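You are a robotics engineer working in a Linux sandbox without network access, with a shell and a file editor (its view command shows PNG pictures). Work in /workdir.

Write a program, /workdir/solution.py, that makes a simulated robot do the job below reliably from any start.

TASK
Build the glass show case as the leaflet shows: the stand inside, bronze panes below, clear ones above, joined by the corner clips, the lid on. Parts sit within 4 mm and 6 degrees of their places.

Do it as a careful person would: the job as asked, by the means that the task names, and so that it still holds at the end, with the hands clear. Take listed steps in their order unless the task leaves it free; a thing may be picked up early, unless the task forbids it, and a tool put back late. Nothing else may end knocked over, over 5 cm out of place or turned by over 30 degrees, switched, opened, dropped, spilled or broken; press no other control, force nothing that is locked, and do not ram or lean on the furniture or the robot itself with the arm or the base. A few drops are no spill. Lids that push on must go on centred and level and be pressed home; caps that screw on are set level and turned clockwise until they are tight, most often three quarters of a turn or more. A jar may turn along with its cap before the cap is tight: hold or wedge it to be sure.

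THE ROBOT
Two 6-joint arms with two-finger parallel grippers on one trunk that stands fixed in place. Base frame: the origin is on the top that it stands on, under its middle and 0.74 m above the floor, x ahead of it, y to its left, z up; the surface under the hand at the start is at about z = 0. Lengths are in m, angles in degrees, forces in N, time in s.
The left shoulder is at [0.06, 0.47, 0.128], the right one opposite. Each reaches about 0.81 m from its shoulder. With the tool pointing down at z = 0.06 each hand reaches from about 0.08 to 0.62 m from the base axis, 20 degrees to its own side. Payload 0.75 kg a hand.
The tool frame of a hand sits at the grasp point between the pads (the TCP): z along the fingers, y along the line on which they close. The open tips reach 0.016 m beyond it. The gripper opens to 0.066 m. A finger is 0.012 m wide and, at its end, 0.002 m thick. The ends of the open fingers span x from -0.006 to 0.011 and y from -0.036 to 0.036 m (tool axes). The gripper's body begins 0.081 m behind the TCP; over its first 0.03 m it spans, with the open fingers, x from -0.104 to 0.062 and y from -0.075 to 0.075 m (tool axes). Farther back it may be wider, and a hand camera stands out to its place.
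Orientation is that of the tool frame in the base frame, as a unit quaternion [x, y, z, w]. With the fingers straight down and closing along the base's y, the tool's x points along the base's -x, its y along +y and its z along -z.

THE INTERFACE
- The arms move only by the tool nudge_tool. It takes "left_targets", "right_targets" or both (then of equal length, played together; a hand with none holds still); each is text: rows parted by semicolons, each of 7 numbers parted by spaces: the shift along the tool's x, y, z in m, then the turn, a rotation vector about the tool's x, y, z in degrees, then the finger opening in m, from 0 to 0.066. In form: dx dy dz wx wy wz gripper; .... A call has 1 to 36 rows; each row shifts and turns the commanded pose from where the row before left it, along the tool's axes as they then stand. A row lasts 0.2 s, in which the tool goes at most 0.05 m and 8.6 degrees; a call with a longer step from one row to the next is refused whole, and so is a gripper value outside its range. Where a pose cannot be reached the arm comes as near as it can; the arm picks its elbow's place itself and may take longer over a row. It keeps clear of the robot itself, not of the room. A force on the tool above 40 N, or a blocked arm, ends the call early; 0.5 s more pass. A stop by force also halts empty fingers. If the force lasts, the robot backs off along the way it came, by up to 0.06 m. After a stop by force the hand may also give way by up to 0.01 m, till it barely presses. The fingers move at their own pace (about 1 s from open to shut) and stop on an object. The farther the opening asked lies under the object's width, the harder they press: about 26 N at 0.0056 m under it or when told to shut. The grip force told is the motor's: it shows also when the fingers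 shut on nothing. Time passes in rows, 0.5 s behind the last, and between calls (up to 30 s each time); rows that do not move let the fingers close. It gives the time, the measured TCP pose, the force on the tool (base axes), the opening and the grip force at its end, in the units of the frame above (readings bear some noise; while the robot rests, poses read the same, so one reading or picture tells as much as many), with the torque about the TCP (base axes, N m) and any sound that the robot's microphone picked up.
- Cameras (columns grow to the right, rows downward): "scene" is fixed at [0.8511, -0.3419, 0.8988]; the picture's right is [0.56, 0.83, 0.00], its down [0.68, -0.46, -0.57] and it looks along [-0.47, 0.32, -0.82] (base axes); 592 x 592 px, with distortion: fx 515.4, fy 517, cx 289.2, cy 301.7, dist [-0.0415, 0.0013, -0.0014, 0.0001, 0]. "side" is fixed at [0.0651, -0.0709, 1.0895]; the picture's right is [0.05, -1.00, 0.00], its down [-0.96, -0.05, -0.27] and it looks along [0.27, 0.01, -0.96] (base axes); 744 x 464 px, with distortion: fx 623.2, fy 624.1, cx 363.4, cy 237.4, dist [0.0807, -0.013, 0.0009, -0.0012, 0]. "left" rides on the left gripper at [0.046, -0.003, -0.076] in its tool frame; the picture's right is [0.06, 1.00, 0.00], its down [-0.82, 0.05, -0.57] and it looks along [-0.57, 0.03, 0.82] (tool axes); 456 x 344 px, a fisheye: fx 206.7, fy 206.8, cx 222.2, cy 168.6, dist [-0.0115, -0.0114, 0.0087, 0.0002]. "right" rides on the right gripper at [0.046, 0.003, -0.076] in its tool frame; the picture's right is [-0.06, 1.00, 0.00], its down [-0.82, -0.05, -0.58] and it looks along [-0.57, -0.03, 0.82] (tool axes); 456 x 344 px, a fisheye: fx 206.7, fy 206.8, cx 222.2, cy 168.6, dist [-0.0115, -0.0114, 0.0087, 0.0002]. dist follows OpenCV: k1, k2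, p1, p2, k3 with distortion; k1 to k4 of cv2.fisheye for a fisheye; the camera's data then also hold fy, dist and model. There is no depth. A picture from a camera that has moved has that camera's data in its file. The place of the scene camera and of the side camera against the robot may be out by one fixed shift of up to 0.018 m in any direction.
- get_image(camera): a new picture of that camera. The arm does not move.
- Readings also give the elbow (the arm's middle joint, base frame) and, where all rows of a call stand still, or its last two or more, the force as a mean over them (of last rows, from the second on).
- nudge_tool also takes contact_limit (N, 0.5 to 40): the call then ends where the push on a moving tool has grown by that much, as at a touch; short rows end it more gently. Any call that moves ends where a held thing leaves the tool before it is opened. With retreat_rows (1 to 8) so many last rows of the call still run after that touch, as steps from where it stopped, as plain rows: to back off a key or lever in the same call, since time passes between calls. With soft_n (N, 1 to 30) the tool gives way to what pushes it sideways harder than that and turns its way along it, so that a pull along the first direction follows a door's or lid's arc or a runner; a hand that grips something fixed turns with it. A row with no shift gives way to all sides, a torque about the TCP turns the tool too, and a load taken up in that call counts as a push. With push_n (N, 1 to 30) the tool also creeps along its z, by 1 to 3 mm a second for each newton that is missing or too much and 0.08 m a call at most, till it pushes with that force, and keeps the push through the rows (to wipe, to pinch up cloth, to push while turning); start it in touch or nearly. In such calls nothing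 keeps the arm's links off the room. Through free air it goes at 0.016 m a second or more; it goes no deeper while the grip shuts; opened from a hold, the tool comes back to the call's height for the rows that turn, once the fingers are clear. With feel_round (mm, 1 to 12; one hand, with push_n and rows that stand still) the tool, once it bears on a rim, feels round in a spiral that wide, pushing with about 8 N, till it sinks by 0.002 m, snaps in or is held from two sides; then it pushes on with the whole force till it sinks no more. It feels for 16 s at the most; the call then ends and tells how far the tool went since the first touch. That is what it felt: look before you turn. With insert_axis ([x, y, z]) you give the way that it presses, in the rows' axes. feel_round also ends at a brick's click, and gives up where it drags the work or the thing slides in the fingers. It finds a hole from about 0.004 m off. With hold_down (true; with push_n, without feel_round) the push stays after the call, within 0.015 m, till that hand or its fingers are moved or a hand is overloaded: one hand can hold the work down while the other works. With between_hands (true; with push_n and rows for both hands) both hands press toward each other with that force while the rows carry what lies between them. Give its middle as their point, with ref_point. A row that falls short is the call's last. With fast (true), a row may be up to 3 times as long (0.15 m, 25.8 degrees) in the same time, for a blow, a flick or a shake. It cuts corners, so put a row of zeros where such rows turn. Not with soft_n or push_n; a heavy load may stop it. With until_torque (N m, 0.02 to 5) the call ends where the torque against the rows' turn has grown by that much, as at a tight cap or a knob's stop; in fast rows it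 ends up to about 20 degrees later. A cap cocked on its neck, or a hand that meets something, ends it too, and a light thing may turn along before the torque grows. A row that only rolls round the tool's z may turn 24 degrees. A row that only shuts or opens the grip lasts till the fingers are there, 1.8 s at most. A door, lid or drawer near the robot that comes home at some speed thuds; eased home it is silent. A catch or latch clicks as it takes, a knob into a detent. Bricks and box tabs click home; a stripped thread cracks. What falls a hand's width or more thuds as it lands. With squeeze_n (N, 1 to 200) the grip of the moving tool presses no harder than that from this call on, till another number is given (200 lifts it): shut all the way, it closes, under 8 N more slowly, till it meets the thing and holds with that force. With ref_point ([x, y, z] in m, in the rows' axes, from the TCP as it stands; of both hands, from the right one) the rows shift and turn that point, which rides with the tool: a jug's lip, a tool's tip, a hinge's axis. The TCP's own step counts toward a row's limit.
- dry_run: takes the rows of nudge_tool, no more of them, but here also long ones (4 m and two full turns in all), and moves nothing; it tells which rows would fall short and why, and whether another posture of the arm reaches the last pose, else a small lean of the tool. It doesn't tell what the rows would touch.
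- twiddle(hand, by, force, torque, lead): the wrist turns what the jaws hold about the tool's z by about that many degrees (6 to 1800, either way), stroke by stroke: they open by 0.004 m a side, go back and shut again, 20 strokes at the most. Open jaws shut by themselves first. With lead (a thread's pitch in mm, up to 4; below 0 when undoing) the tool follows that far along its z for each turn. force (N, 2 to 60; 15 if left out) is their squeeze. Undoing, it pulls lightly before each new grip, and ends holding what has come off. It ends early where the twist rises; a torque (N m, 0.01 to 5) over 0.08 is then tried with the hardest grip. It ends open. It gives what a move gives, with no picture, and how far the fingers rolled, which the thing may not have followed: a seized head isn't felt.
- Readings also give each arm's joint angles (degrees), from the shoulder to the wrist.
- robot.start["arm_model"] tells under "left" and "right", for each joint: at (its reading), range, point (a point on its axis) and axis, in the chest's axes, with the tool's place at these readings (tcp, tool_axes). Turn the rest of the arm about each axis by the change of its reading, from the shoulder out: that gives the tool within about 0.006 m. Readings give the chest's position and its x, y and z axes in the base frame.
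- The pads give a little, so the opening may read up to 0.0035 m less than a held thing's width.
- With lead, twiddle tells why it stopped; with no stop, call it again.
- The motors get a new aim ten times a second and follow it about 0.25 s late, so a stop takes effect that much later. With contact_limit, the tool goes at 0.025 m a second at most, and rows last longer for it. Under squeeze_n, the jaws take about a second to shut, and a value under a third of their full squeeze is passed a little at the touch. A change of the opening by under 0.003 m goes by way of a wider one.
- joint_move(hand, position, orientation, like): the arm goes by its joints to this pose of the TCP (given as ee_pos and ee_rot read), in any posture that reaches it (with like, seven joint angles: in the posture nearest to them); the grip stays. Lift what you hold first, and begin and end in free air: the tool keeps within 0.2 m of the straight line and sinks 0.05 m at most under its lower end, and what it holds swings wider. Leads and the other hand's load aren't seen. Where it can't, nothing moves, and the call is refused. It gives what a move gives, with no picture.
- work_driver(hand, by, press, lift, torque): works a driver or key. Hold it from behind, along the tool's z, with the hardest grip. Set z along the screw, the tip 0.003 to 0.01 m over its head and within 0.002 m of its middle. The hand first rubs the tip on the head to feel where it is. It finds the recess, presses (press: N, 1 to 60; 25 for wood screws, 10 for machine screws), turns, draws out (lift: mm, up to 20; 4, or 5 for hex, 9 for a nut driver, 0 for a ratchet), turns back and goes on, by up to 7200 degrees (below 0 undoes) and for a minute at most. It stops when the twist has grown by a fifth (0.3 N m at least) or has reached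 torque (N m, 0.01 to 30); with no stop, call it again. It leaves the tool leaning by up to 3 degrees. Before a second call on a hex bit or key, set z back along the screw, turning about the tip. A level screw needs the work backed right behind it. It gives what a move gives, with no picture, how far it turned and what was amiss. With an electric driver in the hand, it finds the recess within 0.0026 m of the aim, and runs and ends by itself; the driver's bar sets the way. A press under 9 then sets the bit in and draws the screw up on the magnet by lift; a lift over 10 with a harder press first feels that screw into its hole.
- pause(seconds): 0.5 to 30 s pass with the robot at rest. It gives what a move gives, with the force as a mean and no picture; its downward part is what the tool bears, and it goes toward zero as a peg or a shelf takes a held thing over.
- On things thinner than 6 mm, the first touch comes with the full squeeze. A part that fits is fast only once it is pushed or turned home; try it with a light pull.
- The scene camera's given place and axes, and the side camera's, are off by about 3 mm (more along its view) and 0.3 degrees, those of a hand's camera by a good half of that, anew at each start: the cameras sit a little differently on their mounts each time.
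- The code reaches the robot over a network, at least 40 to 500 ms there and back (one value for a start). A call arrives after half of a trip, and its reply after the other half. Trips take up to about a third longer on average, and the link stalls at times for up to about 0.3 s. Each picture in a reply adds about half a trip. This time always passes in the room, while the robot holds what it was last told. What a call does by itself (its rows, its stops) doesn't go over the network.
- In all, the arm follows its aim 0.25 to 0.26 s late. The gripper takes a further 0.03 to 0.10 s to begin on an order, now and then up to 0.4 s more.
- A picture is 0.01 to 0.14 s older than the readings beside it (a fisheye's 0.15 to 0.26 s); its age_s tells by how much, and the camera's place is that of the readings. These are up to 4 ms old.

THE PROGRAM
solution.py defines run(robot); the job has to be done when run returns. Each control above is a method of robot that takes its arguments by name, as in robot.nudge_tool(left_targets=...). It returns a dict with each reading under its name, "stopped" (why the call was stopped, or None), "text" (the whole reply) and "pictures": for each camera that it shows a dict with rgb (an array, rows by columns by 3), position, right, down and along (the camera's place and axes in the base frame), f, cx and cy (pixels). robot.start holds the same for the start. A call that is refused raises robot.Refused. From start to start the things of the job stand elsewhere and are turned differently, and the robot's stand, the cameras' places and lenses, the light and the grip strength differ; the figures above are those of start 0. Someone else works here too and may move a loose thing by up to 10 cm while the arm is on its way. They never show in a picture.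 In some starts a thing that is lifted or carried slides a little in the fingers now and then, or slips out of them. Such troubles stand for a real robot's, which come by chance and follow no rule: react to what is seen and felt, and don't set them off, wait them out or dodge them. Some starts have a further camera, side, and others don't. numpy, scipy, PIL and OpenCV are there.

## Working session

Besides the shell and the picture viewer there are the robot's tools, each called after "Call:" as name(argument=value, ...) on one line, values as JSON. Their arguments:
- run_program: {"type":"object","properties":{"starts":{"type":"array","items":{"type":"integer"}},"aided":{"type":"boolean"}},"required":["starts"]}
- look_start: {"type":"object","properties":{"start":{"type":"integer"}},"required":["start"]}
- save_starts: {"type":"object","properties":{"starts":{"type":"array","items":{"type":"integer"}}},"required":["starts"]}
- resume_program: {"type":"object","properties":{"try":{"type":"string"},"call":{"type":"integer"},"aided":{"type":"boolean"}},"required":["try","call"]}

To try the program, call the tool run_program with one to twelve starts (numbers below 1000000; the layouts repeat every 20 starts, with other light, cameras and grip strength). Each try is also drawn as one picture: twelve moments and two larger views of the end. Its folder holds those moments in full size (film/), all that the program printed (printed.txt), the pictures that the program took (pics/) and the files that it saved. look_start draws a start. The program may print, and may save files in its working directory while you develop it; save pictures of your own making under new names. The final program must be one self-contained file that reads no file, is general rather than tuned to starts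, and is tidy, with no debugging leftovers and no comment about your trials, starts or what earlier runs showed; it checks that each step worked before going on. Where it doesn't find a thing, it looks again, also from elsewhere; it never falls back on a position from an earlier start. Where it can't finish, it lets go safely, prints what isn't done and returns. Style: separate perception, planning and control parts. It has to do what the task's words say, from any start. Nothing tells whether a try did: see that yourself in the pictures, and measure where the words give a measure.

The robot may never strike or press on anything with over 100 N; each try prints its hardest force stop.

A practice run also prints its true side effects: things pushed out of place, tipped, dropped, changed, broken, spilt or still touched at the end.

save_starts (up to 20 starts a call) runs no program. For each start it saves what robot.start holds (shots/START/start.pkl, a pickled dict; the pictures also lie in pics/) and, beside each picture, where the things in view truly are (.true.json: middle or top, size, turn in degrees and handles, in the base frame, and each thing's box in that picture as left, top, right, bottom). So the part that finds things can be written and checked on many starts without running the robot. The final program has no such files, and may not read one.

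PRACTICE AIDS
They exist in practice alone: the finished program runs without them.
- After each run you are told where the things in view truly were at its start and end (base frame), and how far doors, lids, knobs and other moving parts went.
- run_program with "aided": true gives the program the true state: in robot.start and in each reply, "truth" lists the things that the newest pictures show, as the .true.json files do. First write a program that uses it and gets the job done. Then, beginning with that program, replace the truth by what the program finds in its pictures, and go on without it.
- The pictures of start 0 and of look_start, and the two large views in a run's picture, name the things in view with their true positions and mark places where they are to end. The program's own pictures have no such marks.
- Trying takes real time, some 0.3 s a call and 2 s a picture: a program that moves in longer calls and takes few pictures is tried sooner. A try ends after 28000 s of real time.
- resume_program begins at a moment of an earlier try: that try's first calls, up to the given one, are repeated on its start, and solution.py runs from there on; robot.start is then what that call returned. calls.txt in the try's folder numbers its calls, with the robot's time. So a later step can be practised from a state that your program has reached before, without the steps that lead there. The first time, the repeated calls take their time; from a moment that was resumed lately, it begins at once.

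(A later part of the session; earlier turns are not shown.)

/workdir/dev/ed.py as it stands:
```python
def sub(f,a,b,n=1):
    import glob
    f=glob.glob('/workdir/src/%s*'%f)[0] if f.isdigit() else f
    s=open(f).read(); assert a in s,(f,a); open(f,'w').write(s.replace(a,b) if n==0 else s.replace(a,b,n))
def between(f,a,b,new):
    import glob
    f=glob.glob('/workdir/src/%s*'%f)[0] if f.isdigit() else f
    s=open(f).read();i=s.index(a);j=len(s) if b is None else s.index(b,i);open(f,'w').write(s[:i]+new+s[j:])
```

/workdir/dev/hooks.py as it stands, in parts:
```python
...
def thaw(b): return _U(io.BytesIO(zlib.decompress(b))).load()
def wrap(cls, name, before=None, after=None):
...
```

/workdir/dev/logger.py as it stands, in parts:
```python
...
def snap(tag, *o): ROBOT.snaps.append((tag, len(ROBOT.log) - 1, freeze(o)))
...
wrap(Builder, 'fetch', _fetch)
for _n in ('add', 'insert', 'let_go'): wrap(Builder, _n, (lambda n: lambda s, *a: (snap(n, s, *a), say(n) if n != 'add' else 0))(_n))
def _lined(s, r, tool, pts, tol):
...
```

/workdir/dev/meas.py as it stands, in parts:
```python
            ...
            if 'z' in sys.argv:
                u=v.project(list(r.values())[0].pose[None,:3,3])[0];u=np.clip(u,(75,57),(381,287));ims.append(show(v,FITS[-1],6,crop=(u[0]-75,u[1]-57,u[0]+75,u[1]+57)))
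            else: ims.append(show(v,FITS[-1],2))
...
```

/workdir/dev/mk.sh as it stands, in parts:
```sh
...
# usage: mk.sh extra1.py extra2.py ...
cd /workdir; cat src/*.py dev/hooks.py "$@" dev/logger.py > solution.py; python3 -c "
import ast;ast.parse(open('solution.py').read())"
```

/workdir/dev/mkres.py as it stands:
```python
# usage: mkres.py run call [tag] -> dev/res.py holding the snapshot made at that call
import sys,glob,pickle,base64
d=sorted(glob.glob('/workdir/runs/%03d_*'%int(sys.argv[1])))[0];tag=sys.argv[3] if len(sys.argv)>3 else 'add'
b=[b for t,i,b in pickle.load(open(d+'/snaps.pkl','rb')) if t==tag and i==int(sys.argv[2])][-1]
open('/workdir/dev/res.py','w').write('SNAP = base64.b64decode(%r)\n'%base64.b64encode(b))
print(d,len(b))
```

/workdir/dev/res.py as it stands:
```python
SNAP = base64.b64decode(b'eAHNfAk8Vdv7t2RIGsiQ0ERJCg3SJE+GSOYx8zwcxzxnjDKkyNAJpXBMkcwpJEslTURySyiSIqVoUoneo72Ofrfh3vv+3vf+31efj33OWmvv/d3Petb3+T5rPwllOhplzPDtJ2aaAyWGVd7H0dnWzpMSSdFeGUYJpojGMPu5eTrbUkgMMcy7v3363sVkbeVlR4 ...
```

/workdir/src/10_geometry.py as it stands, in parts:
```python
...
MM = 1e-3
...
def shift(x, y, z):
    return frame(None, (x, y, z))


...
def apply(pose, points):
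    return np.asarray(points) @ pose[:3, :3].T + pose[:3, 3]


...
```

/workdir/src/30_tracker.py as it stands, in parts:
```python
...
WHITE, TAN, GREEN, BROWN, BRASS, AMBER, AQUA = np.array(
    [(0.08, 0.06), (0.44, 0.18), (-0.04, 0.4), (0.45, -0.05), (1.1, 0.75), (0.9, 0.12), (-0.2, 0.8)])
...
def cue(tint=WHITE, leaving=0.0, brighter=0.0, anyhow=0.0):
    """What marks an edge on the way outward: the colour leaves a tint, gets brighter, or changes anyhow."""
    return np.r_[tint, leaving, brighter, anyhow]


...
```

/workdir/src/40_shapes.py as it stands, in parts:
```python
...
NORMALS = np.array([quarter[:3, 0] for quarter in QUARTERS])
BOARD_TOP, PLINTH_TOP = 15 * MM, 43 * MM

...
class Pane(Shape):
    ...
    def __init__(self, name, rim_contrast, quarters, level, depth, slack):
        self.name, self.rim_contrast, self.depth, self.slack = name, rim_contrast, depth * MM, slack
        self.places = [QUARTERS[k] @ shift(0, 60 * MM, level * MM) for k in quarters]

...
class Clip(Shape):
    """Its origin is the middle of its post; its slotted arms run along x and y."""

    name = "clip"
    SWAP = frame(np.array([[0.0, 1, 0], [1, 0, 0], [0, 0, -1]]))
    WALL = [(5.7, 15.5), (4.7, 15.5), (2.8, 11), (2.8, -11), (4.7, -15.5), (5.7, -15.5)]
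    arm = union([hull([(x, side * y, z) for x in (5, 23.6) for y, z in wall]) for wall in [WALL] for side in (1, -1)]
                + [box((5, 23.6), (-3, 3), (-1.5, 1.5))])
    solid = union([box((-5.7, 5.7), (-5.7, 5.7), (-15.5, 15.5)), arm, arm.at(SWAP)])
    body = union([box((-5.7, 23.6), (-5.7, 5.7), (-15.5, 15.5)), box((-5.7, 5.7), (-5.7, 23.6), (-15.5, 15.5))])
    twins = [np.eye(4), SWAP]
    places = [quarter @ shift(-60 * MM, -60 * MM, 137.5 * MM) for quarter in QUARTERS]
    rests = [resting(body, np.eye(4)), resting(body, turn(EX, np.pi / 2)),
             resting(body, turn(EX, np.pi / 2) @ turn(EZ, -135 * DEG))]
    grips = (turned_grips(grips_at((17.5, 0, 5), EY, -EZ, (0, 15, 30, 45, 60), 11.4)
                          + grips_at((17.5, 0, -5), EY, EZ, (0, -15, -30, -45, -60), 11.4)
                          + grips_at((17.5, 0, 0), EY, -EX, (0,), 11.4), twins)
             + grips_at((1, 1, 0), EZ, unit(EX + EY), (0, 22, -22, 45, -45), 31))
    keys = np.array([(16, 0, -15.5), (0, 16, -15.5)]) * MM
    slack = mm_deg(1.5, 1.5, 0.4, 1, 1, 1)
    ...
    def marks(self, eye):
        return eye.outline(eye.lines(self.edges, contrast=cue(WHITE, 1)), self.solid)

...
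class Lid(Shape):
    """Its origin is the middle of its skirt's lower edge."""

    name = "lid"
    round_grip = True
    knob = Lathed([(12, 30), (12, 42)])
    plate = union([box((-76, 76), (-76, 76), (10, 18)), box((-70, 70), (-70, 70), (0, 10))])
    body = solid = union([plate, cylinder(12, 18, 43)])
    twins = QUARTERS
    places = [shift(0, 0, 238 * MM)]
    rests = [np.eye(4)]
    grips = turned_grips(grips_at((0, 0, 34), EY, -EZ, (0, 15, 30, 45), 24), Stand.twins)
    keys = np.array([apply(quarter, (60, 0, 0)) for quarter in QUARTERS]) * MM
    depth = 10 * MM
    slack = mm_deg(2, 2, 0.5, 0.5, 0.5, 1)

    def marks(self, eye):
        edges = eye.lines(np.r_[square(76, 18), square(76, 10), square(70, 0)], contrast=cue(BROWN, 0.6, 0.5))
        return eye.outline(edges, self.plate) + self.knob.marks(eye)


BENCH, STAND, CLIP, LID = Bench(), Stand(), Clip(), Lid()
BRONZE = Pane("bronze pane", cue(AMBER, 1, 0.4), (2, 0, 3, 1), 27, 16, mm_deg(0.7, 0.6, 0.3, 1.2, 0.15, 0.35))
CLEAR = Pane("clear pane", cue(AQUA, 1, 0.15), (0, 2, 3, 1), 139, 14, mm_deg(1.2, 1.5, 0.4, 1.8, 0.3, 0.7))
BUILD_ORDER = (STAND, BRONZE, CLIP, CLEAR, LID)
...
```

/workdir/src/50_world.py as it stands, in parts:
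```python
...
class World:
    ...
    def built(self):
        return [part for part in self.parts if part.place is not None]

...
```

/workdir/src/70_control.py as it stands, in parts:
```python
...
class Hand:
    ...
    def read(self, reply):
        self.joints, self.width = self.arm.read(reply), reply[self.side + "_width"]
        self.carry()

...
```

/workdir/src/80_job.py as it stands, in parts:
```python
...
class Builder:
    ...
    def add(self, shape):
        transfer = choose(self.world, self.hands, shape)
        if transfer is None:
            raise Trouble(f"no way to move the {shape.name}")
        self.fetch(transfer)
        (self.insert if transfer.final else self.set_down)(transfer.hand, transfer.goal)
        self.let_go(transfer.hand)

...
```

```bash
cd /workdir; cat runs/013*/trace.txt | cut -c1-130; python3 dev/meas.py 13 | tail -8
```

```text
0 FETCH bronze pane right from 5.0 175.0 15.0 rest - to -0.0 -60.0 27.0 final cost 1.1 lean 30 t 2
1    moved l 27 off 0.6 1.2 0.1 0.1 0.1 -0.3 
2    moved r 23 off 1.0 0.6 0.5 0.1 -0.2 -0.2 
3    meas bronze pane sup 0.75 n 55 d -0.0 -0.3 -0.0 -0.2 -0.0 0.0
4    moved r 8 off 0.9 0.3 0.9 0.0 -0.0 0.0 
6    moved r 5 off 0.3 -0.1 4.0 0.2 -0.4 -0.2 
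6 insert
7    moved r 25 off -0.2 -0.9 -1.0 -0.3 0.1 0.2 
8    moved r 4 off -0.5 -0.5 -1.3 -0.2 0.3 0.3 
9    moved l 16 off 1.0 0.1 1.1 -0.0 -0.1 0.1 
9   watcher at -1.6 280.8 145.9
11    meas bronze pane sup 0.54 n 121 d -0.9 -1.7 0.8 -1.0 0.2 -0.2
11   survey keys -4.9 -3.1 30.0 | -5.2 -3.0 21.5 rot -1.4 4.5 0.1 seat 0.0 0.0 0.0 0.0 0.0 0.0 w 4.7
12    moved r 1 off 0.4 0.1 -0.9 -0.3 0.1 -0.1 
14    lined -0.5 0.1 -0.2 | -0.5 0.0 -0.0 rot 0.9 -0.1 -0.1
16    meas bronze pane sup 0.57 n 122 d -0.7 -1.5 0.3 -0.8 0.4 -0.2
16   survey keys -2.7 1.4 29.8 | -2.9 1.6 21.8 rot 0.1 4.2 0.1 seat 0.0 0.0 0.0 0.0 0.0 0.0 w 4.7
16    lined 0.2 -0.2 0.0 | 0.3 -0.3 0.9 rot 0.8 -0.5 -0.1
17    stroked, above aim by 4.4 at -3.2 -59.3 46.2
18    moved r 7 off 0.0 -0.3 7.6 1.1 -0.3 -0.1 contact
18   FAILED
19    moved r 5 off 0.5 -0.1 -1.0 0.1 0.4 -0.0 
21    meas bronze pane sup 0.65 n 122 d -0.7 -0.9 0.7 -0.5 0.6 -0.4
21   survey keys 2.0 0.8 23.0 | 1.9 0.5 28.8 rot 0.3 -3.0 -0.2 seat 0.0 0.0 0.0 0.0 0.0 0.0 w 4.7
22    lined 0.0 0.2 0.1 | 0.0 -0.1 0.6 rot 0.9 -0.3 -0.1
23    stroked, above aim by 4.4 at 4.4 -60.1 46.2
24    moved r 7 off 1.4 -1.1 0.2 0.0 -0.5 -0.1 contact
25    moved r 4 off 0.2 -0.3 2.5 -0.1 -0.3 -0.0 contact
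27    meas bronze pane sup 0.65 n 90 d -1.6 0.0 0.2 -0.1 0.9 -0.6
27   survey keys -0.6 0.2 0.4 | -0.6 -0.1 -0.6 rot 0.3 0.6 -0.2 seat 0.0 0.0 0.0 0.0 0.0 0.0 w 4.7
27   ENTERED
27 let_go
29    moved r 6 off 0.7 -0.5 1.7 0.2 -0.1 0.1 
30    meas bronze pane sup 0.67 n 29 d -0.4 -0.0 0.2 0.8 -0.1 -0.0
30 FETCH bronze pane left from 89.0 175.0 15.0 rest - to 60.0 -0.0 27.0 final cost 0.5 lean 30 t 109
31    moved r 14 off 0.9 0.1 -1.1 0.0 -0.1 0.1 
32    moved l 6 off 0.4 -0.5 1.7 -0.3 -0.2 -0.0 
33    meas bronze pane sup 0.63 n 53 d -0.0 0.2 -0.0 0.0 -0.0 -0.0
34    moved l 7 off -0.2 0.4 0.2 0.0 0.2 0.1 
36    moved l 5 off 0.1 -0.2 -0.3 -0.1 0.1 0.1 
36 insert
37    moved l 8 off 0.6 -0.3 -1.5 0.4 0.2 -0.3 
38    moved l 4 off -1.1 0.8 -0.9 0.2 0.2 -0.4 
39    moved r 33 off -0.4 -1.0 -0.1 -0.0 -0.3 0.3 
39   watcher at -88.1 -40.6 244.8
41    meas bronze pane sup 0.64 n 136 d -0.4 -0.1 -0.9 -0.0 -0.2 -0.0
41   survey keys -1.1 3.1 27.3 | -1.3 2.2 20.9 rot 0.4 3.4 -0.5 seat 0.0 0.0 0.0 0.0 0.0 0.0 w 4.7
42    moved l 1 off -0.6 0.4 -0.1 0.2 0.1 0.0 
46    lined -1.2 0.0 -0.0 | -0.8 0.0 -0.3 rot -0.2 -0.5 -0.2
48    meas bronze pane sup 0.63 n 138 d -0.4 -0.6 -0.5 -0.3 -0.0 0.0
48   survey keys -3.7 -2.3 32.9 | -4.0 -1.9 24.4 rot -0.3 4.5 0.2 seat 0.0 0.0 0.0 0.0 0.0 0.0 w 4.7
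49    lined -0.2 -0.2 0.4 | -0.4 -0.2 -0.1 rot -0.3 -0.3 0.1
50    stroked, above aim by 1.7 at 60.6 -3.8 43.5
51    moved l 7 off -0.3 0.1 1.5 -0.1 -0.3 0.2 contact
52    moved l 5 off 0.1 0.2 2.1 -0.1 -0.2 0.1 contact
54    meas bronze pane sup 0.61 n 88 d -1.1 -0.7 -0.5 -0.3 0.4 0.0
54   survey keys -0.7 -0.7 0.4 | -0.7 -0.4 -0.7 rot -0.3 0.6 0.1 seat 0.0 0.0 0.0 0.0 0.0 0.0 w 4.7
54   ENTERED
54 let_go
56    moved l 6 off 0.2 0.5 3.0 -0.3 -0.3 0.3 
57    meas bronze pane sup 0.75 n 26 d -0.3 -0.2 -0.1 0.1 -0.0 -0.3
57 FETCH bronze pane left from 131.0 175.0 15.0 rest - to -60.0 0.0 27.0 final cost 0.1 lean 15 t 206
58    moved r 33 off -0.5 0.2 -0.5 0.2 -0.2 0.1 
59    moved l 7 off -0.9 -0.7 -0.8 -0.1 0.3 -0.1 
60    meas bronze pane sup 0.62 n 64 d 0.0 -0.2 -0.0 -0.1 0.0 0.0
61    moved l 7 off -0.1 0.4 1.7 -0.2 -0.2 0.1 
63    moved l 5 off -0.6 0.2 -3.4 0.2 0.3 -0.1 
63 insert
64    moved l 18 off -0.3 -0.4 -1.4 0.1 -0.0 -0.2 
65    moved l 4 off -1.0 0.1 -1.9 0.1 0.1 -0.3 
67    moved r 49 off 0.8 -0.4 -1.5 0.2 -0.1 0.2 
67   watcher at -140.6 -62.6 138.8
69    meas bronze pane sup 0.61 n 144 d 0.5 -1.5 0.4 -0.8 -0.3 -0.2
69   survey keys -0.3 0.7 25.1 | -0.4 -0.1 19.3 rot -0.4 3.1 -0.4 seat 0.0 0.0 0.0 0.0 0.0 0.0 w 4.3
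70    moved l 2 off -0.4 -1.0 0.4 -0.3 -0.3 -0.2 
73    lined 0.0 0.8 0.0 | 0.2 0.8 -0.5 rot -0.3 -0.4 -0.1
75    meas bronze pane sup 0.55 n 155 d -0.6 -1.4 -0.0 -0.7 -0.3 -0.2
75   survey keys -4.8 -0.0 31.6 | -5.1 0.3 23.6 rot 0.2 4.2 0.1 seat 0.0 0.0 0.0 0.0 0.0 0.0 w 4.3
77    lined 0.6 0.1 0.4 | 0.6 0.0 -0.7 rot -0.6 -0.9 0.1
78    stroked, above aim by 2.3 at -59.7 -3.6 44.1
79    moved l 7 off -0.3 -0.1 -1.0 -0.1 -0.1 -0.1 contact
80    moved l 4 off 0.1 0.1 2.5 -0.3 -0.1 0.0 contact
82    meas bronze pane sup 0.63 n 110 d 1.5 0.2 -0.7 0.1 -0.4 -0.2
82   survey keys 0.4 1.3 -0.6 | 0.4 1.3 -0.6 rot 0.7 0.0 0.0 seat 0.0 0.0 0.0 0.0 0.0 0.0 w 4.3
82   ENTERED
82 let_go
84    moved l 6 off -0.7 -0.2 2.7 -0.5 0.1 0.0 
85    meas bronze pane sup 0.52 n 48 d -0.3 0.2 0.0 -0.8 -0.0 0.1
85 FETCH clip left from -24.4 367.5 31.0 rest 0 to -60.0 60.0 137.5 final cost 0.2 lean 0 t 315
86    moved l 17 off 0.8 0.0 -0.3 -0.2 0.0 -0.2 
87    meas clip sup 0.48 n 82 d 0.2 0.1 -0.2 -0.2 0.1 -0.4
88    moved l 6 off 0.3 0.4 -0.6 -0.0 0.2 0.2 
90    moved l 5 off 0.4 -0.8 -0.9 0.0 -0.2 0.1 
90 insert
91    moved l 13 off -1.1 -0.2 0.6 -0.1 -0.0 0.1 
92    moved l 4 off -0.4 -0.9 -1.9 -0.1 -0.1 0.1 
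93    moved r 8 off 0.4 0.4 -0.0 0.1 0.1 0.1 
93   watcher at -98.3 -118.8 34.5
95    meas clip sup 0.24 n 179 d -0.4 -1.0 -0.7 -0.7 0.4 -0.2
95    meas bronze pane sup 0.58 n 69 d -0.1 0.2 -0.6 -0.4 -0.1 -0.2
95    meas bronze pane sup 0.71 n 71 d -0.7 0.4 0.1 -0.1 -0.0 0.1
95   survey keys -0.7 -1.8 20.2 | -0.6 -1.7 20.1 rot -0.7 0.3 -0.2 seat -0.8 0.4 -0.3 0.0 -0.0 0.2 w 10.6
97    lined 0.3 0.4 0.0 | 0.3 0.4 -0.2 rot -1.2 -0.4 -0.0
98    stroked, above aim by 0.5 at -54.1 52.4 128.8
99    moved l 4 off -0.4 -0.2 1.9 -0.3 -0.1 -0.1 contact
101    meas clip sup 0.31 n 139 d -0.4 -0.1 0.9 -0.6 0.1 0.1
101    meas bronze pane sup 0.64 n 74 d -0.3 0.1 -0.6 -0.4 -0.1 -0.1
101    meas bronze pane sup 0.74 n 67 d -0.8 0.2 0.0 0.1 -0.0 0.0
101   survey keys -0.0 -0.5 0.4 | -0.1 -0.6 0.1 rot -0.5 -0.6 0.3 seat -0.7 -0.0 -0.2 0.0 -0.0 0.1 w 10.6
101   ENTERED
101 let_go
103    moved l 5 off 0.6 -1.1 0.5 -0.2 -0.1 0.0 
104    meas clip sup 0.31 n 58 d 1.0 -1.9 0.4 0.6 0.4 0.5
69 bronze pane 0.61/144 err [0.3 0.6 0.6] tilt 3.1/3
75 bronze pane 0.55/155 err [ 0.   0.  -0.1] tilt 4.2/5
82 bronze pane 0.63/110 err [-0.6  0.4 -1.1] tilt 0.7/1
85 bronze pane 0.52/48 err [-0.6  0.2 -1.1] tilt 0.1/0
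87 clip 0.48/82 err [-0.2 -0.3 -0.2] tilt 0.2/0
95 clip 0.24/179 err [ 0.7 -0.1 -0.6] tilt 0.7/0 | bronze pane 0.58/69 err [ 0.4 -0.2 -1.1] tilt 0.4/0 | bronze pane 0.71/71 err [-0.8 -0.5 -0.4] tilt 0.1/0
101 clip 0.31/139 err [ 0.9 -0.8 -0.5] tilt 0.8/1 | bronze pane 0.64/74 err [ 0.5 -0.4 -1.1] tilt 0.4/0 | bronze pane 0.74/67 err [-0.8 -0.9 -0.5] tilt 0.1/0
104 clip 0.31/58 err [-1.9 -1.7  0. ] tilt 0.2/0
```

```bash
cd /workdir; sed -i "s/u=v.project(list(r.values())\[0\].pose\[None,:3,3\])\[0\]/u=v.project(list(r.values())[0].pose[None,:3,3])[0]/" dev/meas.py; python3 dev/meas.py 13 95 101 z
```

```text
95 clip 0.24/179 err [ 0.7 -0.1 -0.6] tilt 0.7/0 | bronze pane 0.58/69 err [ 0.4 -0.2 -1.1] tilt 0.4/0 | bronze pane 0.71/71 err [-0.8 -0.5 -0.4] tilt 0.1/0
101 clip 0.31/139 err [ 0.9 -0.8 -0.5] tilt 0.8/1 | bronze pane 0.64/74 err [ 0.5 -0.4 -1.1] tilt 0.4/0 | bronze pane 0.74/67 err [-0.8 -0.9 -0.5] tilt 0.1/0
```

View /workdir/v/a.png

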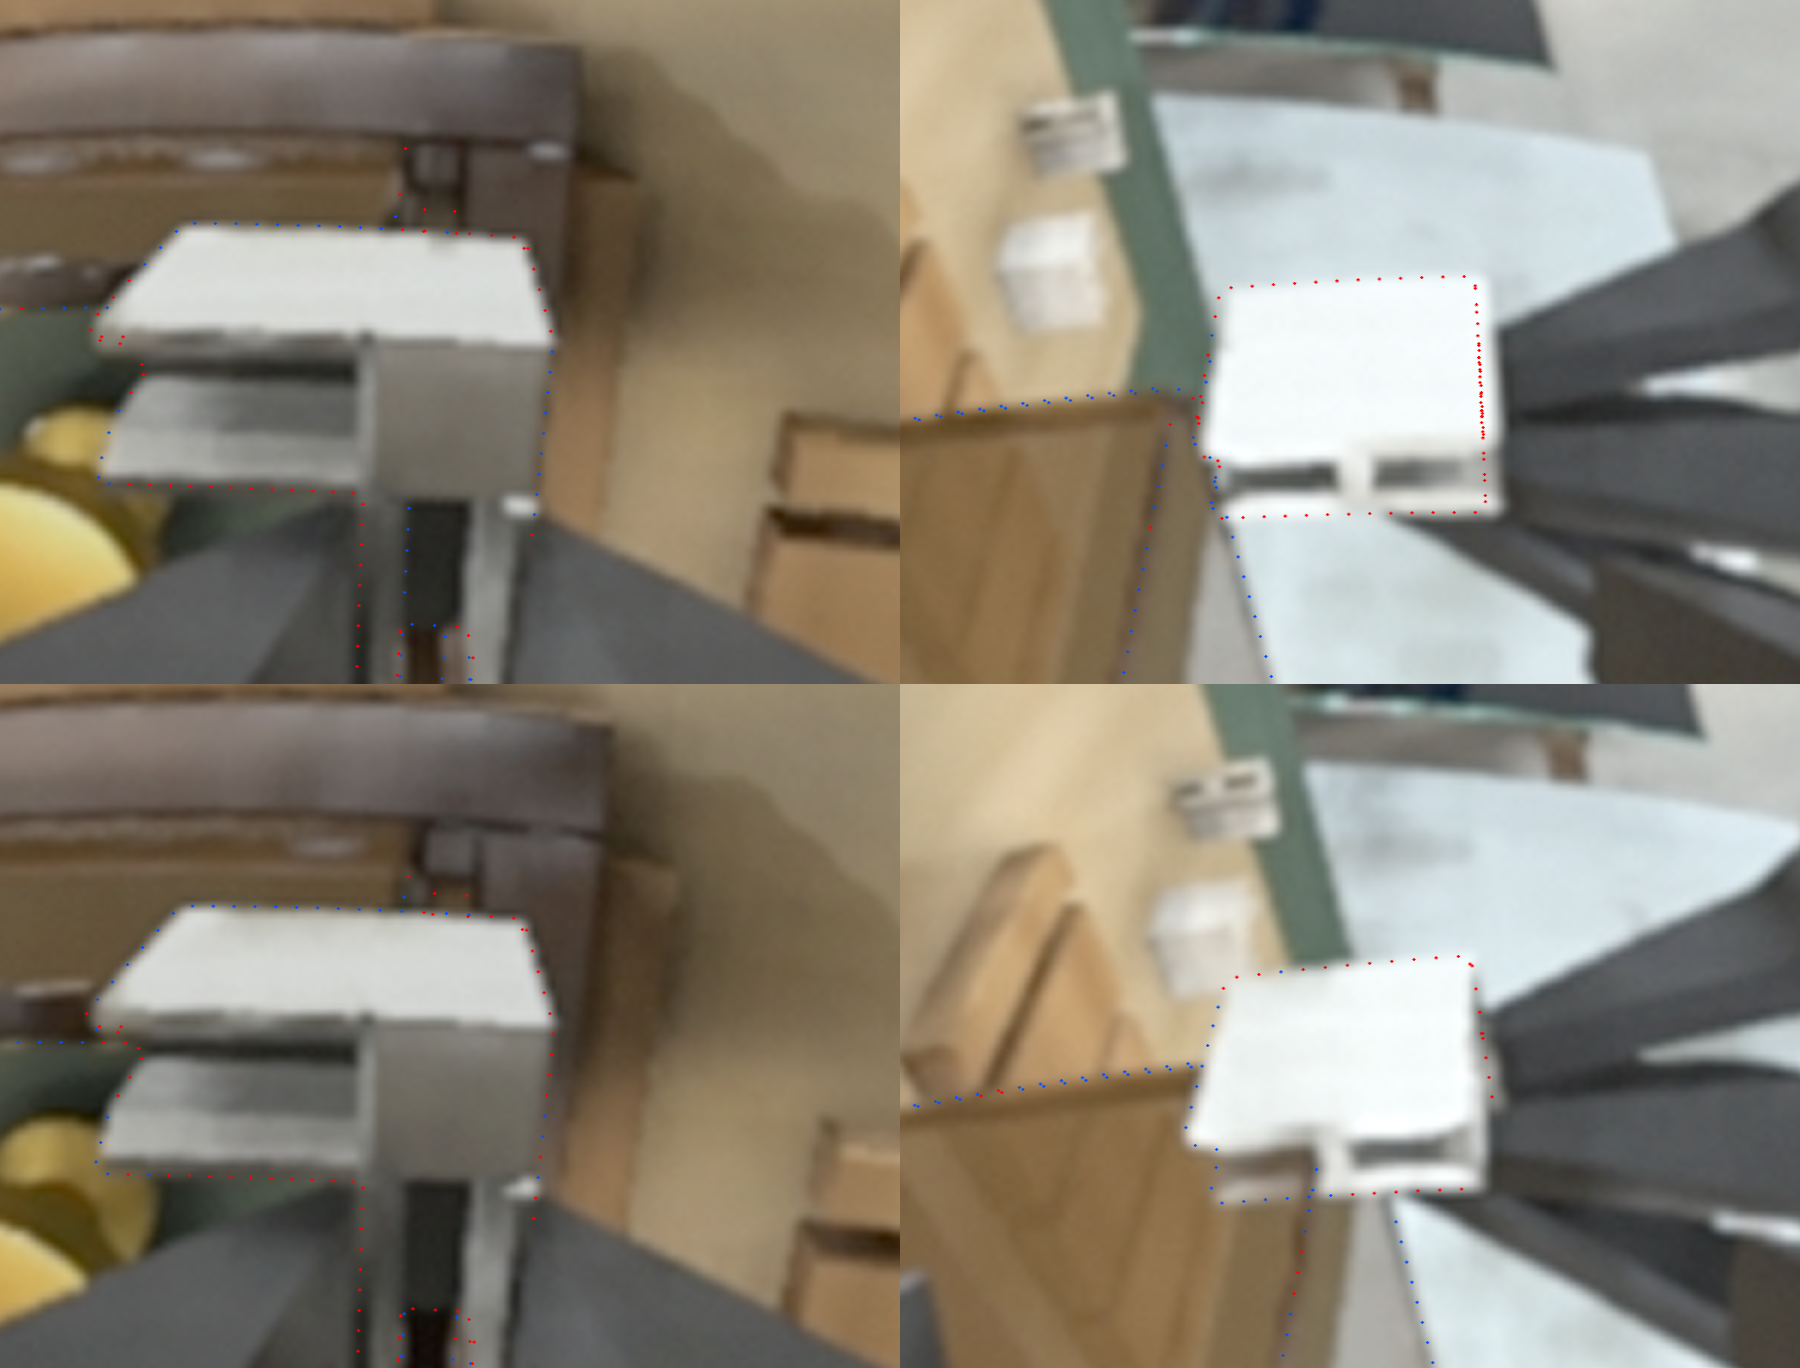

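```bash
cd /workdir; python3 - <<'E'
exec(open('dev/ed.py').read())
sub('40','shift(0, 60 * MM, level * MM)','shift(0, WALL_LINE, level * MM)')
sub('40','shift(-60 * MM, -60 * MM, 137.5 * MM)','shift(-WALL_LINE, -WALL_LINE, 138 * MM)')
sub('40','BOARD_TOP, PLINTH_TOP = 15 * MM, 43 * MM','BOARD_TOP, PLINTH_TOP, WALL_LINE = 15 * MM, 43 * MM, 61 * MM')
sub('40','1), 27, 16,','1), 27.3, 15.7,');sub('40','1), 139, 14,','1), 139.5, 14,');sub('40','238 * MM','238.5 * MM')
sub('40','apply(quarter, (60, 0, 0))','apply(quarter, (61, 0, 0))')
sub('40','contrast=cue(WHITE, 1))','contrast=self.CUE)')
sub('40','    name = "clip"\n','    name = "clip"\n    CUE = cue(WHITE, 1, 0, 0.35)\n')
E
for c in "0,0" "0,.35" "-.4,0" "-.25,.25" "0,.7"; do echo $c; sed "s/^run=int/Clip.CUE=cue(WHITE,1,$c);run=int/" dev/meas.py > /tmp/m.py; python3 /tmp/m.py 13 | grep clip | cut -c1-60; done
```

```text
0,0
87 clip 0.48/82 err [-0.2 -0.3 -0.2] tilt 0.2/0
95 clip 0.24/179 err [ 0.7 -0.1 -0.6] tilt 0.7/0 | bronze pa
101 clip 0.31/139 err [ 0.9 -0.8 -0.5] tilt 0.8/1 | bronze p
104 clip 0.31/58 err [-1.9 -1.7  0. ] tilt 0.2/0
0,.35
87 clip 0.61/82 err [-0.1 -0.3 -0.4] tilt 0.2/0
95 clip 0.58/183 err [ 0.4 -0.2  0.9] tilt 1.5/0 | bronze pa
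101 clip 0.59/140 err [ 1.  -0.6 -0.8] tilt 1.4/1 | bronze p
104 clip 0.51/57 err [-1.3 -1.2 -0.1] tilt 0.3/0
-.4,0
87 clip 0.58/82 err [-0.  -0.2 -0.3] tilt 0.1/0
95 clip 0.57/179 err [ 0.5 -0.1  0.9] tilt 1.7/0 | bronze pa
101 clip 0.61/140 err [ 0.9 -0.5 -0.8] tilt 1.6/1 | bronze p
104 clip 0.47/63 err [-0.6 -0.5 -1. ] tilt 2.4/0
-.25,.25
87 clip 0.60/82 err [-0.1 -0.2 -0.4] tilt 0.1/0
95 clip 0.60/178 err [ 0.5 -0.1  0.9] tilt 1.7/0 | bronze pa
101 clip 0.63/140 err [ 0.9 -0.5 -0.8] tilt 1.6/1 | bronze p
104 clip 0.48/57 err [-1.2 -1.1 -0.1] tilt 0.2/0
0,.7
87 clip 0.68/82 err [-0.1 -0.3 -0.4] tilt 0.2/0
95 clip 0.68/176 err [ 0.4 -0.1  0.9] tilt 1.7/0 | bronze pa
101 clip 0.68/134 err [ 0.9 -0.6 -0.7] tilt 1.6/1 | bronze p
104 clip 0.63/57 err [-1.  -0.9 -0.2] tilt 0.5/0
```

```bash
cd /workdir; sed -i 's/CUE = cue(WHITE, 1, 0, 0.35)/CUE = cue(WHITE, 1, -0.2, 0.25)/' src/40_shapes.py; head -3 runs/013*/calls.txt; tail -2 runs/013*/calls.txt; python3 - <<'E'
exec(open('dev/ed.py').read())
sub('dev/logger.py',"for _n in ('add', 'insert', 'let_go')","wrap(Builder, 'add', None, lambda s, r, *a: snap('added', s))\nfor _n in ('add', 'insert', 'let_go')")
E
python3 dev/mkres.py 13 85; cat > dev/x5.py <<'E'
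def run(robot):
    B=thaw(SNAP)[0]
    for p in B.world.built(): p.place=min((pl@t for pl in p.shape.places for t in p.shape.twins),key=lambda q:np.abs(q-p.place).sum())
    for shape in (CLIP,CLIP,CLIP,CLIP,CLEAR): B.add(shape)
E
dev/mk.sh dev/res.py dev/x5.py
```

```text
1 1.7 s joint_move
2 1.8 s get_image
3 3.4 s joint_move
179 360.3 s nudge_tool
180 360.5 s get_image
/workdir/runs/013_start3 14350
```

Call:
resume_program(try="013_start3", call=161, aided=true)

```text
start 3: the program ran to its end; ended at 575 s after 113 calls; force stops 0; side effects: none; picture: runs/014_start3/film.png
truly, at the start (base frame, m): display stand middle [0.418, 0.312, 0.049], turned 71.0 degrees; case lid middle [0.288, -0.396, 0.037], turned -175.0 degrees; bronze pane middle [0.26, 0.125, 0.07], turned -90.0 degrees; clear pane middle [0.26, -0.225, 0.07], turned -90.0 degrees; corner clip middle [0.233, 0.305, 0.031], turned 56.0 degrees; bronze pane middle [0.302, 0.125, 0.07], turned -90.0 degrees; clear pane middle [0.302, -0.225, 0.07], turned -90.0 degrees; corner clip middle [0.169, 0.299, 0.031], turned -132.0 degrees; bronze pane middle [0.344, 0.125, 0.07], turned -90.0 degrees; clear pane middle [0.344, -0.225, 0.07], turned -90.0 degrees; corner clip middle [0.312, 0.304, 0.031], turned 68.0 degrees; bronze pane middle [0.386, 0.125, 0.07], turned -90.0 degrees; clear pane middle [0.386, -0.225, 0.07], turned -90.0 degrees; corner clip middle [0.335, 0.245, 0.031], turned -180.0 degrees; case plinth middle [0.255, -0.05, 0.029], turned -90.0 degrees; show case job board middle [0.285, -0.05, 0.016], turned -90.0 degrees
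truly, at the end (base frame, m): display stand middle [0.255, -0.05, 0.061], turned 41.0 degrees; case lid middle [0.288, -0.396, 0.037], turned -175.0 degrees; bronze pane middle [0.255, -0.111, 0.082], turned -180.0 degrees; clear pane middle [0.254, 0.012, 0.193], turned 180.0 degrees; corner clip middle [0.202, 0.003, 0.138], turned 90.0 degrees; bronze pane middle [0.255, 0.011, 0.082], turned -180.0 degrees; clear pane middle [0.302, -0.225, 0.07], turned -90.0 degrees; corner clip middle [0.308, -0.102, 0.138], turned -90.0 degrees; bronze pane middle [0.316, -0.05, 0.082], turned -90.0 degrees; clear pane middle [0.344, -0.225, 0.07], turned -90.0 degrees; corner clip middle [0.308, 0.003, 0.138], turned 0.0 degrees; bronze pane middle [0.194, -0.05, 0.082], turned -90.0 degrees; clear pane middle [0.386, -0.225, 0.07], turned -90.0 degrees; corner clip middle [0.203, -0.102, 0.138], turned 180.0 degrees; case plinth middle [0.255, -0.05, 0.029], turned -90.0 degrees; show case job board middle [0.285, -0.05, 0.016], turned -90.0 degrees
calls 113 real 405 in calls 352
```

```bash
cd /workdir; cat runs/014*/trace.txt | grep -v "meas bronze" | grep -v "moved.*[0-9] $" | cut -c1-130; python3 dev/meas.py 14 | tail -9 | cut -c1-190;  python3 dev/meas.py 14 $(grep "meas clear" runs/014*/trace.txt | cut -d' ' -f1 | sed -n '2p;4p') >/dev/null
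```

```text
0 FETCH clip left from -24.4 367.5 31.0 rest 0 to -61.0 61.0 138.0 final cost 0.2 lean 0 t 1
2    meas clip sup 0.60 n 82 d 0.3 0.0 -0.4 -0.1 0.0 0.2
5 insert
8   watcher at -99.0 -118.8 34.3
10    meas clip sup 0.62 n 152 d -0.2 -0.8 1.0 -1.5 0.2 0.0
10   survey keys -1.6 -2.7 26.9 | -1.5 -2.6 26.5 rot -1.4 0.1 -0.3 seat 0.0 0.0 -0.4 0.0 -0.0 0.2 w 10.4
11    lined -0.1 -0.1 -0.0 | -0.1 -0.2 -0.1 rot -0.5 -0.3 -0.2
13    meas clip sup 0.64 n 171 d -0.3 -0.1 0.2 0.3 0.6 -0.0
13   survey keys -1.4 -1.0 20.0 | -1.4 -1.0 20.2 rot 0.3 0.3 0.1 seat -0.1 -0.1 -0.4 0.0 -0.0 0.1 w 10.4
13    lined -0.1 -0.3 0.2 | -0.0 -0.3 -0.1 rot -1.0 0.0 -0.1
14    stroked, above aim by 0.9 at -54.6 54.4 129.5
15    moved l 4 off -0.6 -0.1 3.1 -0.3 -0.0 -0.1 contact
17    meas clip sup 0.65 n 129 d -0.4 0.0 -1.0 2.1 0.6 0.0
17   survey keys -0.0 0.2 -0.4 | -0.0 0.2 0.1 rot 2.1 -0.4 0.0 seat -0.1 -0.3 -0.4 0.0 -0.0 0.1 w 10.4
17   ENTERED
17 let_go
20    meas clip sup 0.47 n 57 d 0.6 -0.6 0.3 -1.1 0.9 0.3
20 FETCH clip left from 52.0 365.7 31.0 rest 0 to 61.0 61.0 138.0 final cost 0.4 lean 15 t 68
22    meas clip sup 0.72 n 66 d 0.2 -0.6 -0.0 0.1 -0.1 0.5
25 insert
29   watcher at -11.0 -187.2 85.2
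31    meas clip sup 0.63 n 91 d 0.4 -0.1 1.0 0.1 -0.2 0.2
31   survey keys -0.0 -1.0 24.6 | -0.1 -1.0 24.7 rot 0.2 0.1 0.2 seat -0.6 -0.1 -0.0 0.0 0.0 -0.1 w 10.5
34    lined 0.3 0.3 -0.2 | 0.3 0.3 -0.0 rot -0.6 -0.2 -0.2
36    meas clip sup 0.59 n 92 d -0.2 -0.2 0.5 0.3 -0.6 -0.1
36   survey keys -0.5 -0.8 20.4 | -0.5 -0.8 20.3 rot 0.2 -0.6 -0.1 seat -0.5 0.0 -0.0 0.0 0.0 -0.1 w 10.5
37    lined -0.4 0.3 -0.2 | -0.4 0.3 0.1 rot -0.5 -0.3 -0.1
38    stroked, above aim by 0.6 at 53.3 53.1 129.6
39    moved l 4 off 0.3 -0.2 3.1 -0.3 -0.4 0.1 contact
41    meas clip sup 0.65 n 89 d -0.5 -0.2 -0.1 -0.1 -0.2 0.4
41   survey keys -0.3 0.3 0.3 | -0.5 0.1 0.4 rot -0.1 0.2 0.5 seat 0.1 -0.1 -0.0 -0.0 -0.0 0.0 w 10.5
41   ENTERED
41 let_go
44    meas clip sup 0.71 n 65 d 0.8 1.2 0.4 -0.1 -1.1 0.1
44 FETCH clip left from 71.0 286.0 31.0 rest 0 to -61.0 -61.0 138.0 final cost 0.5 lean 30 t 147
47    meas clip sup 0.59 n 79 d -1.3 -0.4 0.2 0.1 -0.1 -1.3
50 insert
53   watcher at 115.2 -103.3 34.5
55    meas clip sup 0.59 n 142 d -0.2 0.2 -0.1 0.8 0.8 0.4
55   survey keys -3.5 -0.8 18.5 | -3.5 -0.8 19.0 rot 0.7 0.9 -0.0 seat 0.1 0.4 -0.1 0.0 0.0 0.1 w 10.6
56    lined 0.3 0.5 -0.2 | 0.3 0.5 -0.6 rot -1.0 -0.4 0.2
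57    stroked, above aim by 1.2 at -54.0 -54.1 130.0
58    moved l 4 off -1.2 -1.0 3.6 -0.5 0.2 0.0 contact
60    meas clip sup 0.45 n 136 d 0.1 -0.1 -0.2 -0.8 -0.1 -0.5
60   survey keys -0.2 -1.4 1.3 | 0.1 -1.1 0.7 rot -1.3 -0.7 -1.0 seat -0.7 0.1 -0.1 -0.0 -0.0 0.2 w 10.6
60   ENTERED
60 let_go
63    meas clip sup 0.72 n 57 d 3.1 -1.2 -0.4 0.2 -0.6 -0.4
63 FETCH clip left from -85.3 336.3 31.0 rest 0 to 61.0 -61.0 138.0 final cost 0.8 lean 30 t 213
66    meas clip sup 0.74 n 68 d 0.4 0.7 -0.1 -0.5 -0.2 0.7
69 insert
72   watcher at -51.8 -107.9 97.6
74    meas clip sup 0.68 n 130 d -0.4 -0.3 0.3 -0.0 1.1 0.2
74   survey keys -1.9 -0.9 25.8 | -2.1 -1.0 26.2 rot -0.1 1.5 0.4 seat -0.5 0.5 -0.1 0.0 -0.0 -0.2 w 10.5
78    lined 0.1 0.1 -0.0 | 0.1 0.1 0.0 rot -0.5 -0.2 0.0
80    meas clip sup 0.71 n 123 d 0.2 -0.4 -0.8 -0.2 -2.1 0.1
80   survey keys -0.0 -0.8 21.6 | 0.0 -0.8 20.9 rot -0.3 -2.0 -0.1 seat -0.3 0.4 -0.1 0.0 -0.0 -0.2 w 10.5
84    lined -0.5 0.1 -0.1 | -0.5 0.1 0.2 rot -2.0 -0.8 0.1
85    stroked, above aim by -0.3 at 54.0 -53.9 128.6
86    moved l 4 off 0.3 -0.8 2.9 -0.3 -0.0 0.0 contact
88    meas clip sup 0.66 n 121 d 0.2 -0.4 -1.2 -0.8 -2.0 0.2
88   survey keys 0.7 -0.5 0.1 | 0.7 -0.4 -0.5 rot -0.5 -1.7 -0.2 seat -0.2 -0.2 -0.1 0.0 -0.0 0.1 w 10.5
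88   ENTERED
88 let_go
91    meas clip sup 0.75 n 62 d 0.2 0.2 0.6 0.7 1.8 0.3
91 FETCH clear pane right from 5.0 -175.0 15.0 rest - to 0.0 61.0 139.5 final cost 0.7 lean 30 t 299
94    meas clear pane sup 0.72 n 44 d -0.0 0.1 0.0 -0.2 -0.0 -0.0
97 insert
101   watcher at -49.0 112.3 115.8
103    meas clear pane sup 0.64 n 161 d -0.3 -0.1 -0.1 0.2 0.2 -0.2
103    meas clip sup 0.55 n 91 d -1.3 -0.7 0.4 0.1 -0.3 -0.1
103    meas clip sup 0.47 n 87 d 0.6 0.3 -0.0 -0.2 -0.3 -0.1
103   survey keys -4.7 -1.8 29.2 | -5.0 -0.3 21.0 rot -0.1 4.3 0.8 seat -0.6 0.5 0.2 0.0 0.1 -0.8 w 4.6
105    lined 0.5 0.1 0.0 | 0.5 -0.1 0.2 rot 0.4 -0.1 -0.2
106    stroked, above aim by -1.1 at -3.9 61.6 151.4
107    moved r 7 off -0.8 0.5 -1.0 -0.1 0.2 0.1 contact
108    moved r 3 off -0.4 -0.6 2.0 0.2 -0.0 0.2 contact
110    meas clear pane sup 0.58 n 162 d -0.1 0.1 0.4 0.2 0.2 -0.3
110    meas clip sup 0.57 n 94 d -1.4 -0.9 0.2 -0.1 0.0 -0.3
110    meas clip sup 0.43 n 91 d 0.2 -0.2 0.0 0.1 -0.4 0.0
110   survey keys -0.7 -0.1 0.3 | -0.7 -0.1 -0.2 rot 0.2 0.2 -0.0 seat -0.5 0.7 0.1 -0.0 0.0 -0.6 w 4.6
110   ENTERED
110 let_go
113    meas clear pane sup 0.68 n 101 d 0.2 2.1 -0.3 1.8 -0.2 -0.6
66 clip 0.74/68 err [-0.4  0.7 -0.1] tilt 0.5/0
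74 clip 0.68/130 err [-0.6 -0.1 -0. ] tilt 1.5/1 | bronze pane 0.57/39 err [-0.4  0.  -0.2] tilt 0.1/0 | bronze pane 0.50/45 err [-0.9  0.3 -0.4] tilt 0.4/0
80 clip 0.71/123 err [-0.5  0.9  0.2] tilt 2.0/1 | bronze pane 0.50/52 err [-0.3  0.3 -0.2] tilt 0.1/0 | bronze pane 0.54/46 err [-1.1  0.3 -0.4] tilt 0.3/0
88 clip 0.66/121 err [ 0.1  1.1 -0.2] tilt 1.8/2 | bronze pane 0.52/43 err [-0.3  0.2 -0.2] tilt 0.0/0 | bronze pane 0.49/44 err [-0.1 -0.2 -0.3] tilt 0.1/0
91 clip 0.75/62 err [-0.2  0.2  0.2] tilt 0.2/0
94 clear pane 0.72/44 err [-0.3 -0.  -0.5] tilt 0.2/0
103 clear pane 0.64/161 err [-0.3 -0.5  0.2] tilt 4.4/4 | clip 0.55/91 err [0.3 1.2 0.5] tilt 0.3/0 | clip 0.47/87 err [-0.6 -0.3 -0. ] tilt 0.4/0
110 clear pane 0.58/162 err [-0.  -0.6  0.2] tilt 0.3/0 | clip 0.57/94 err [0.1 0.3 0.1] tilt 0.1/0 | clip 0.43/91 err [-1.2 -0.8  0.1] tilt 0.4/0
113 clear pane 0.68/101 err [-0.  -0.2  0.8] tilt 2.0/0
```

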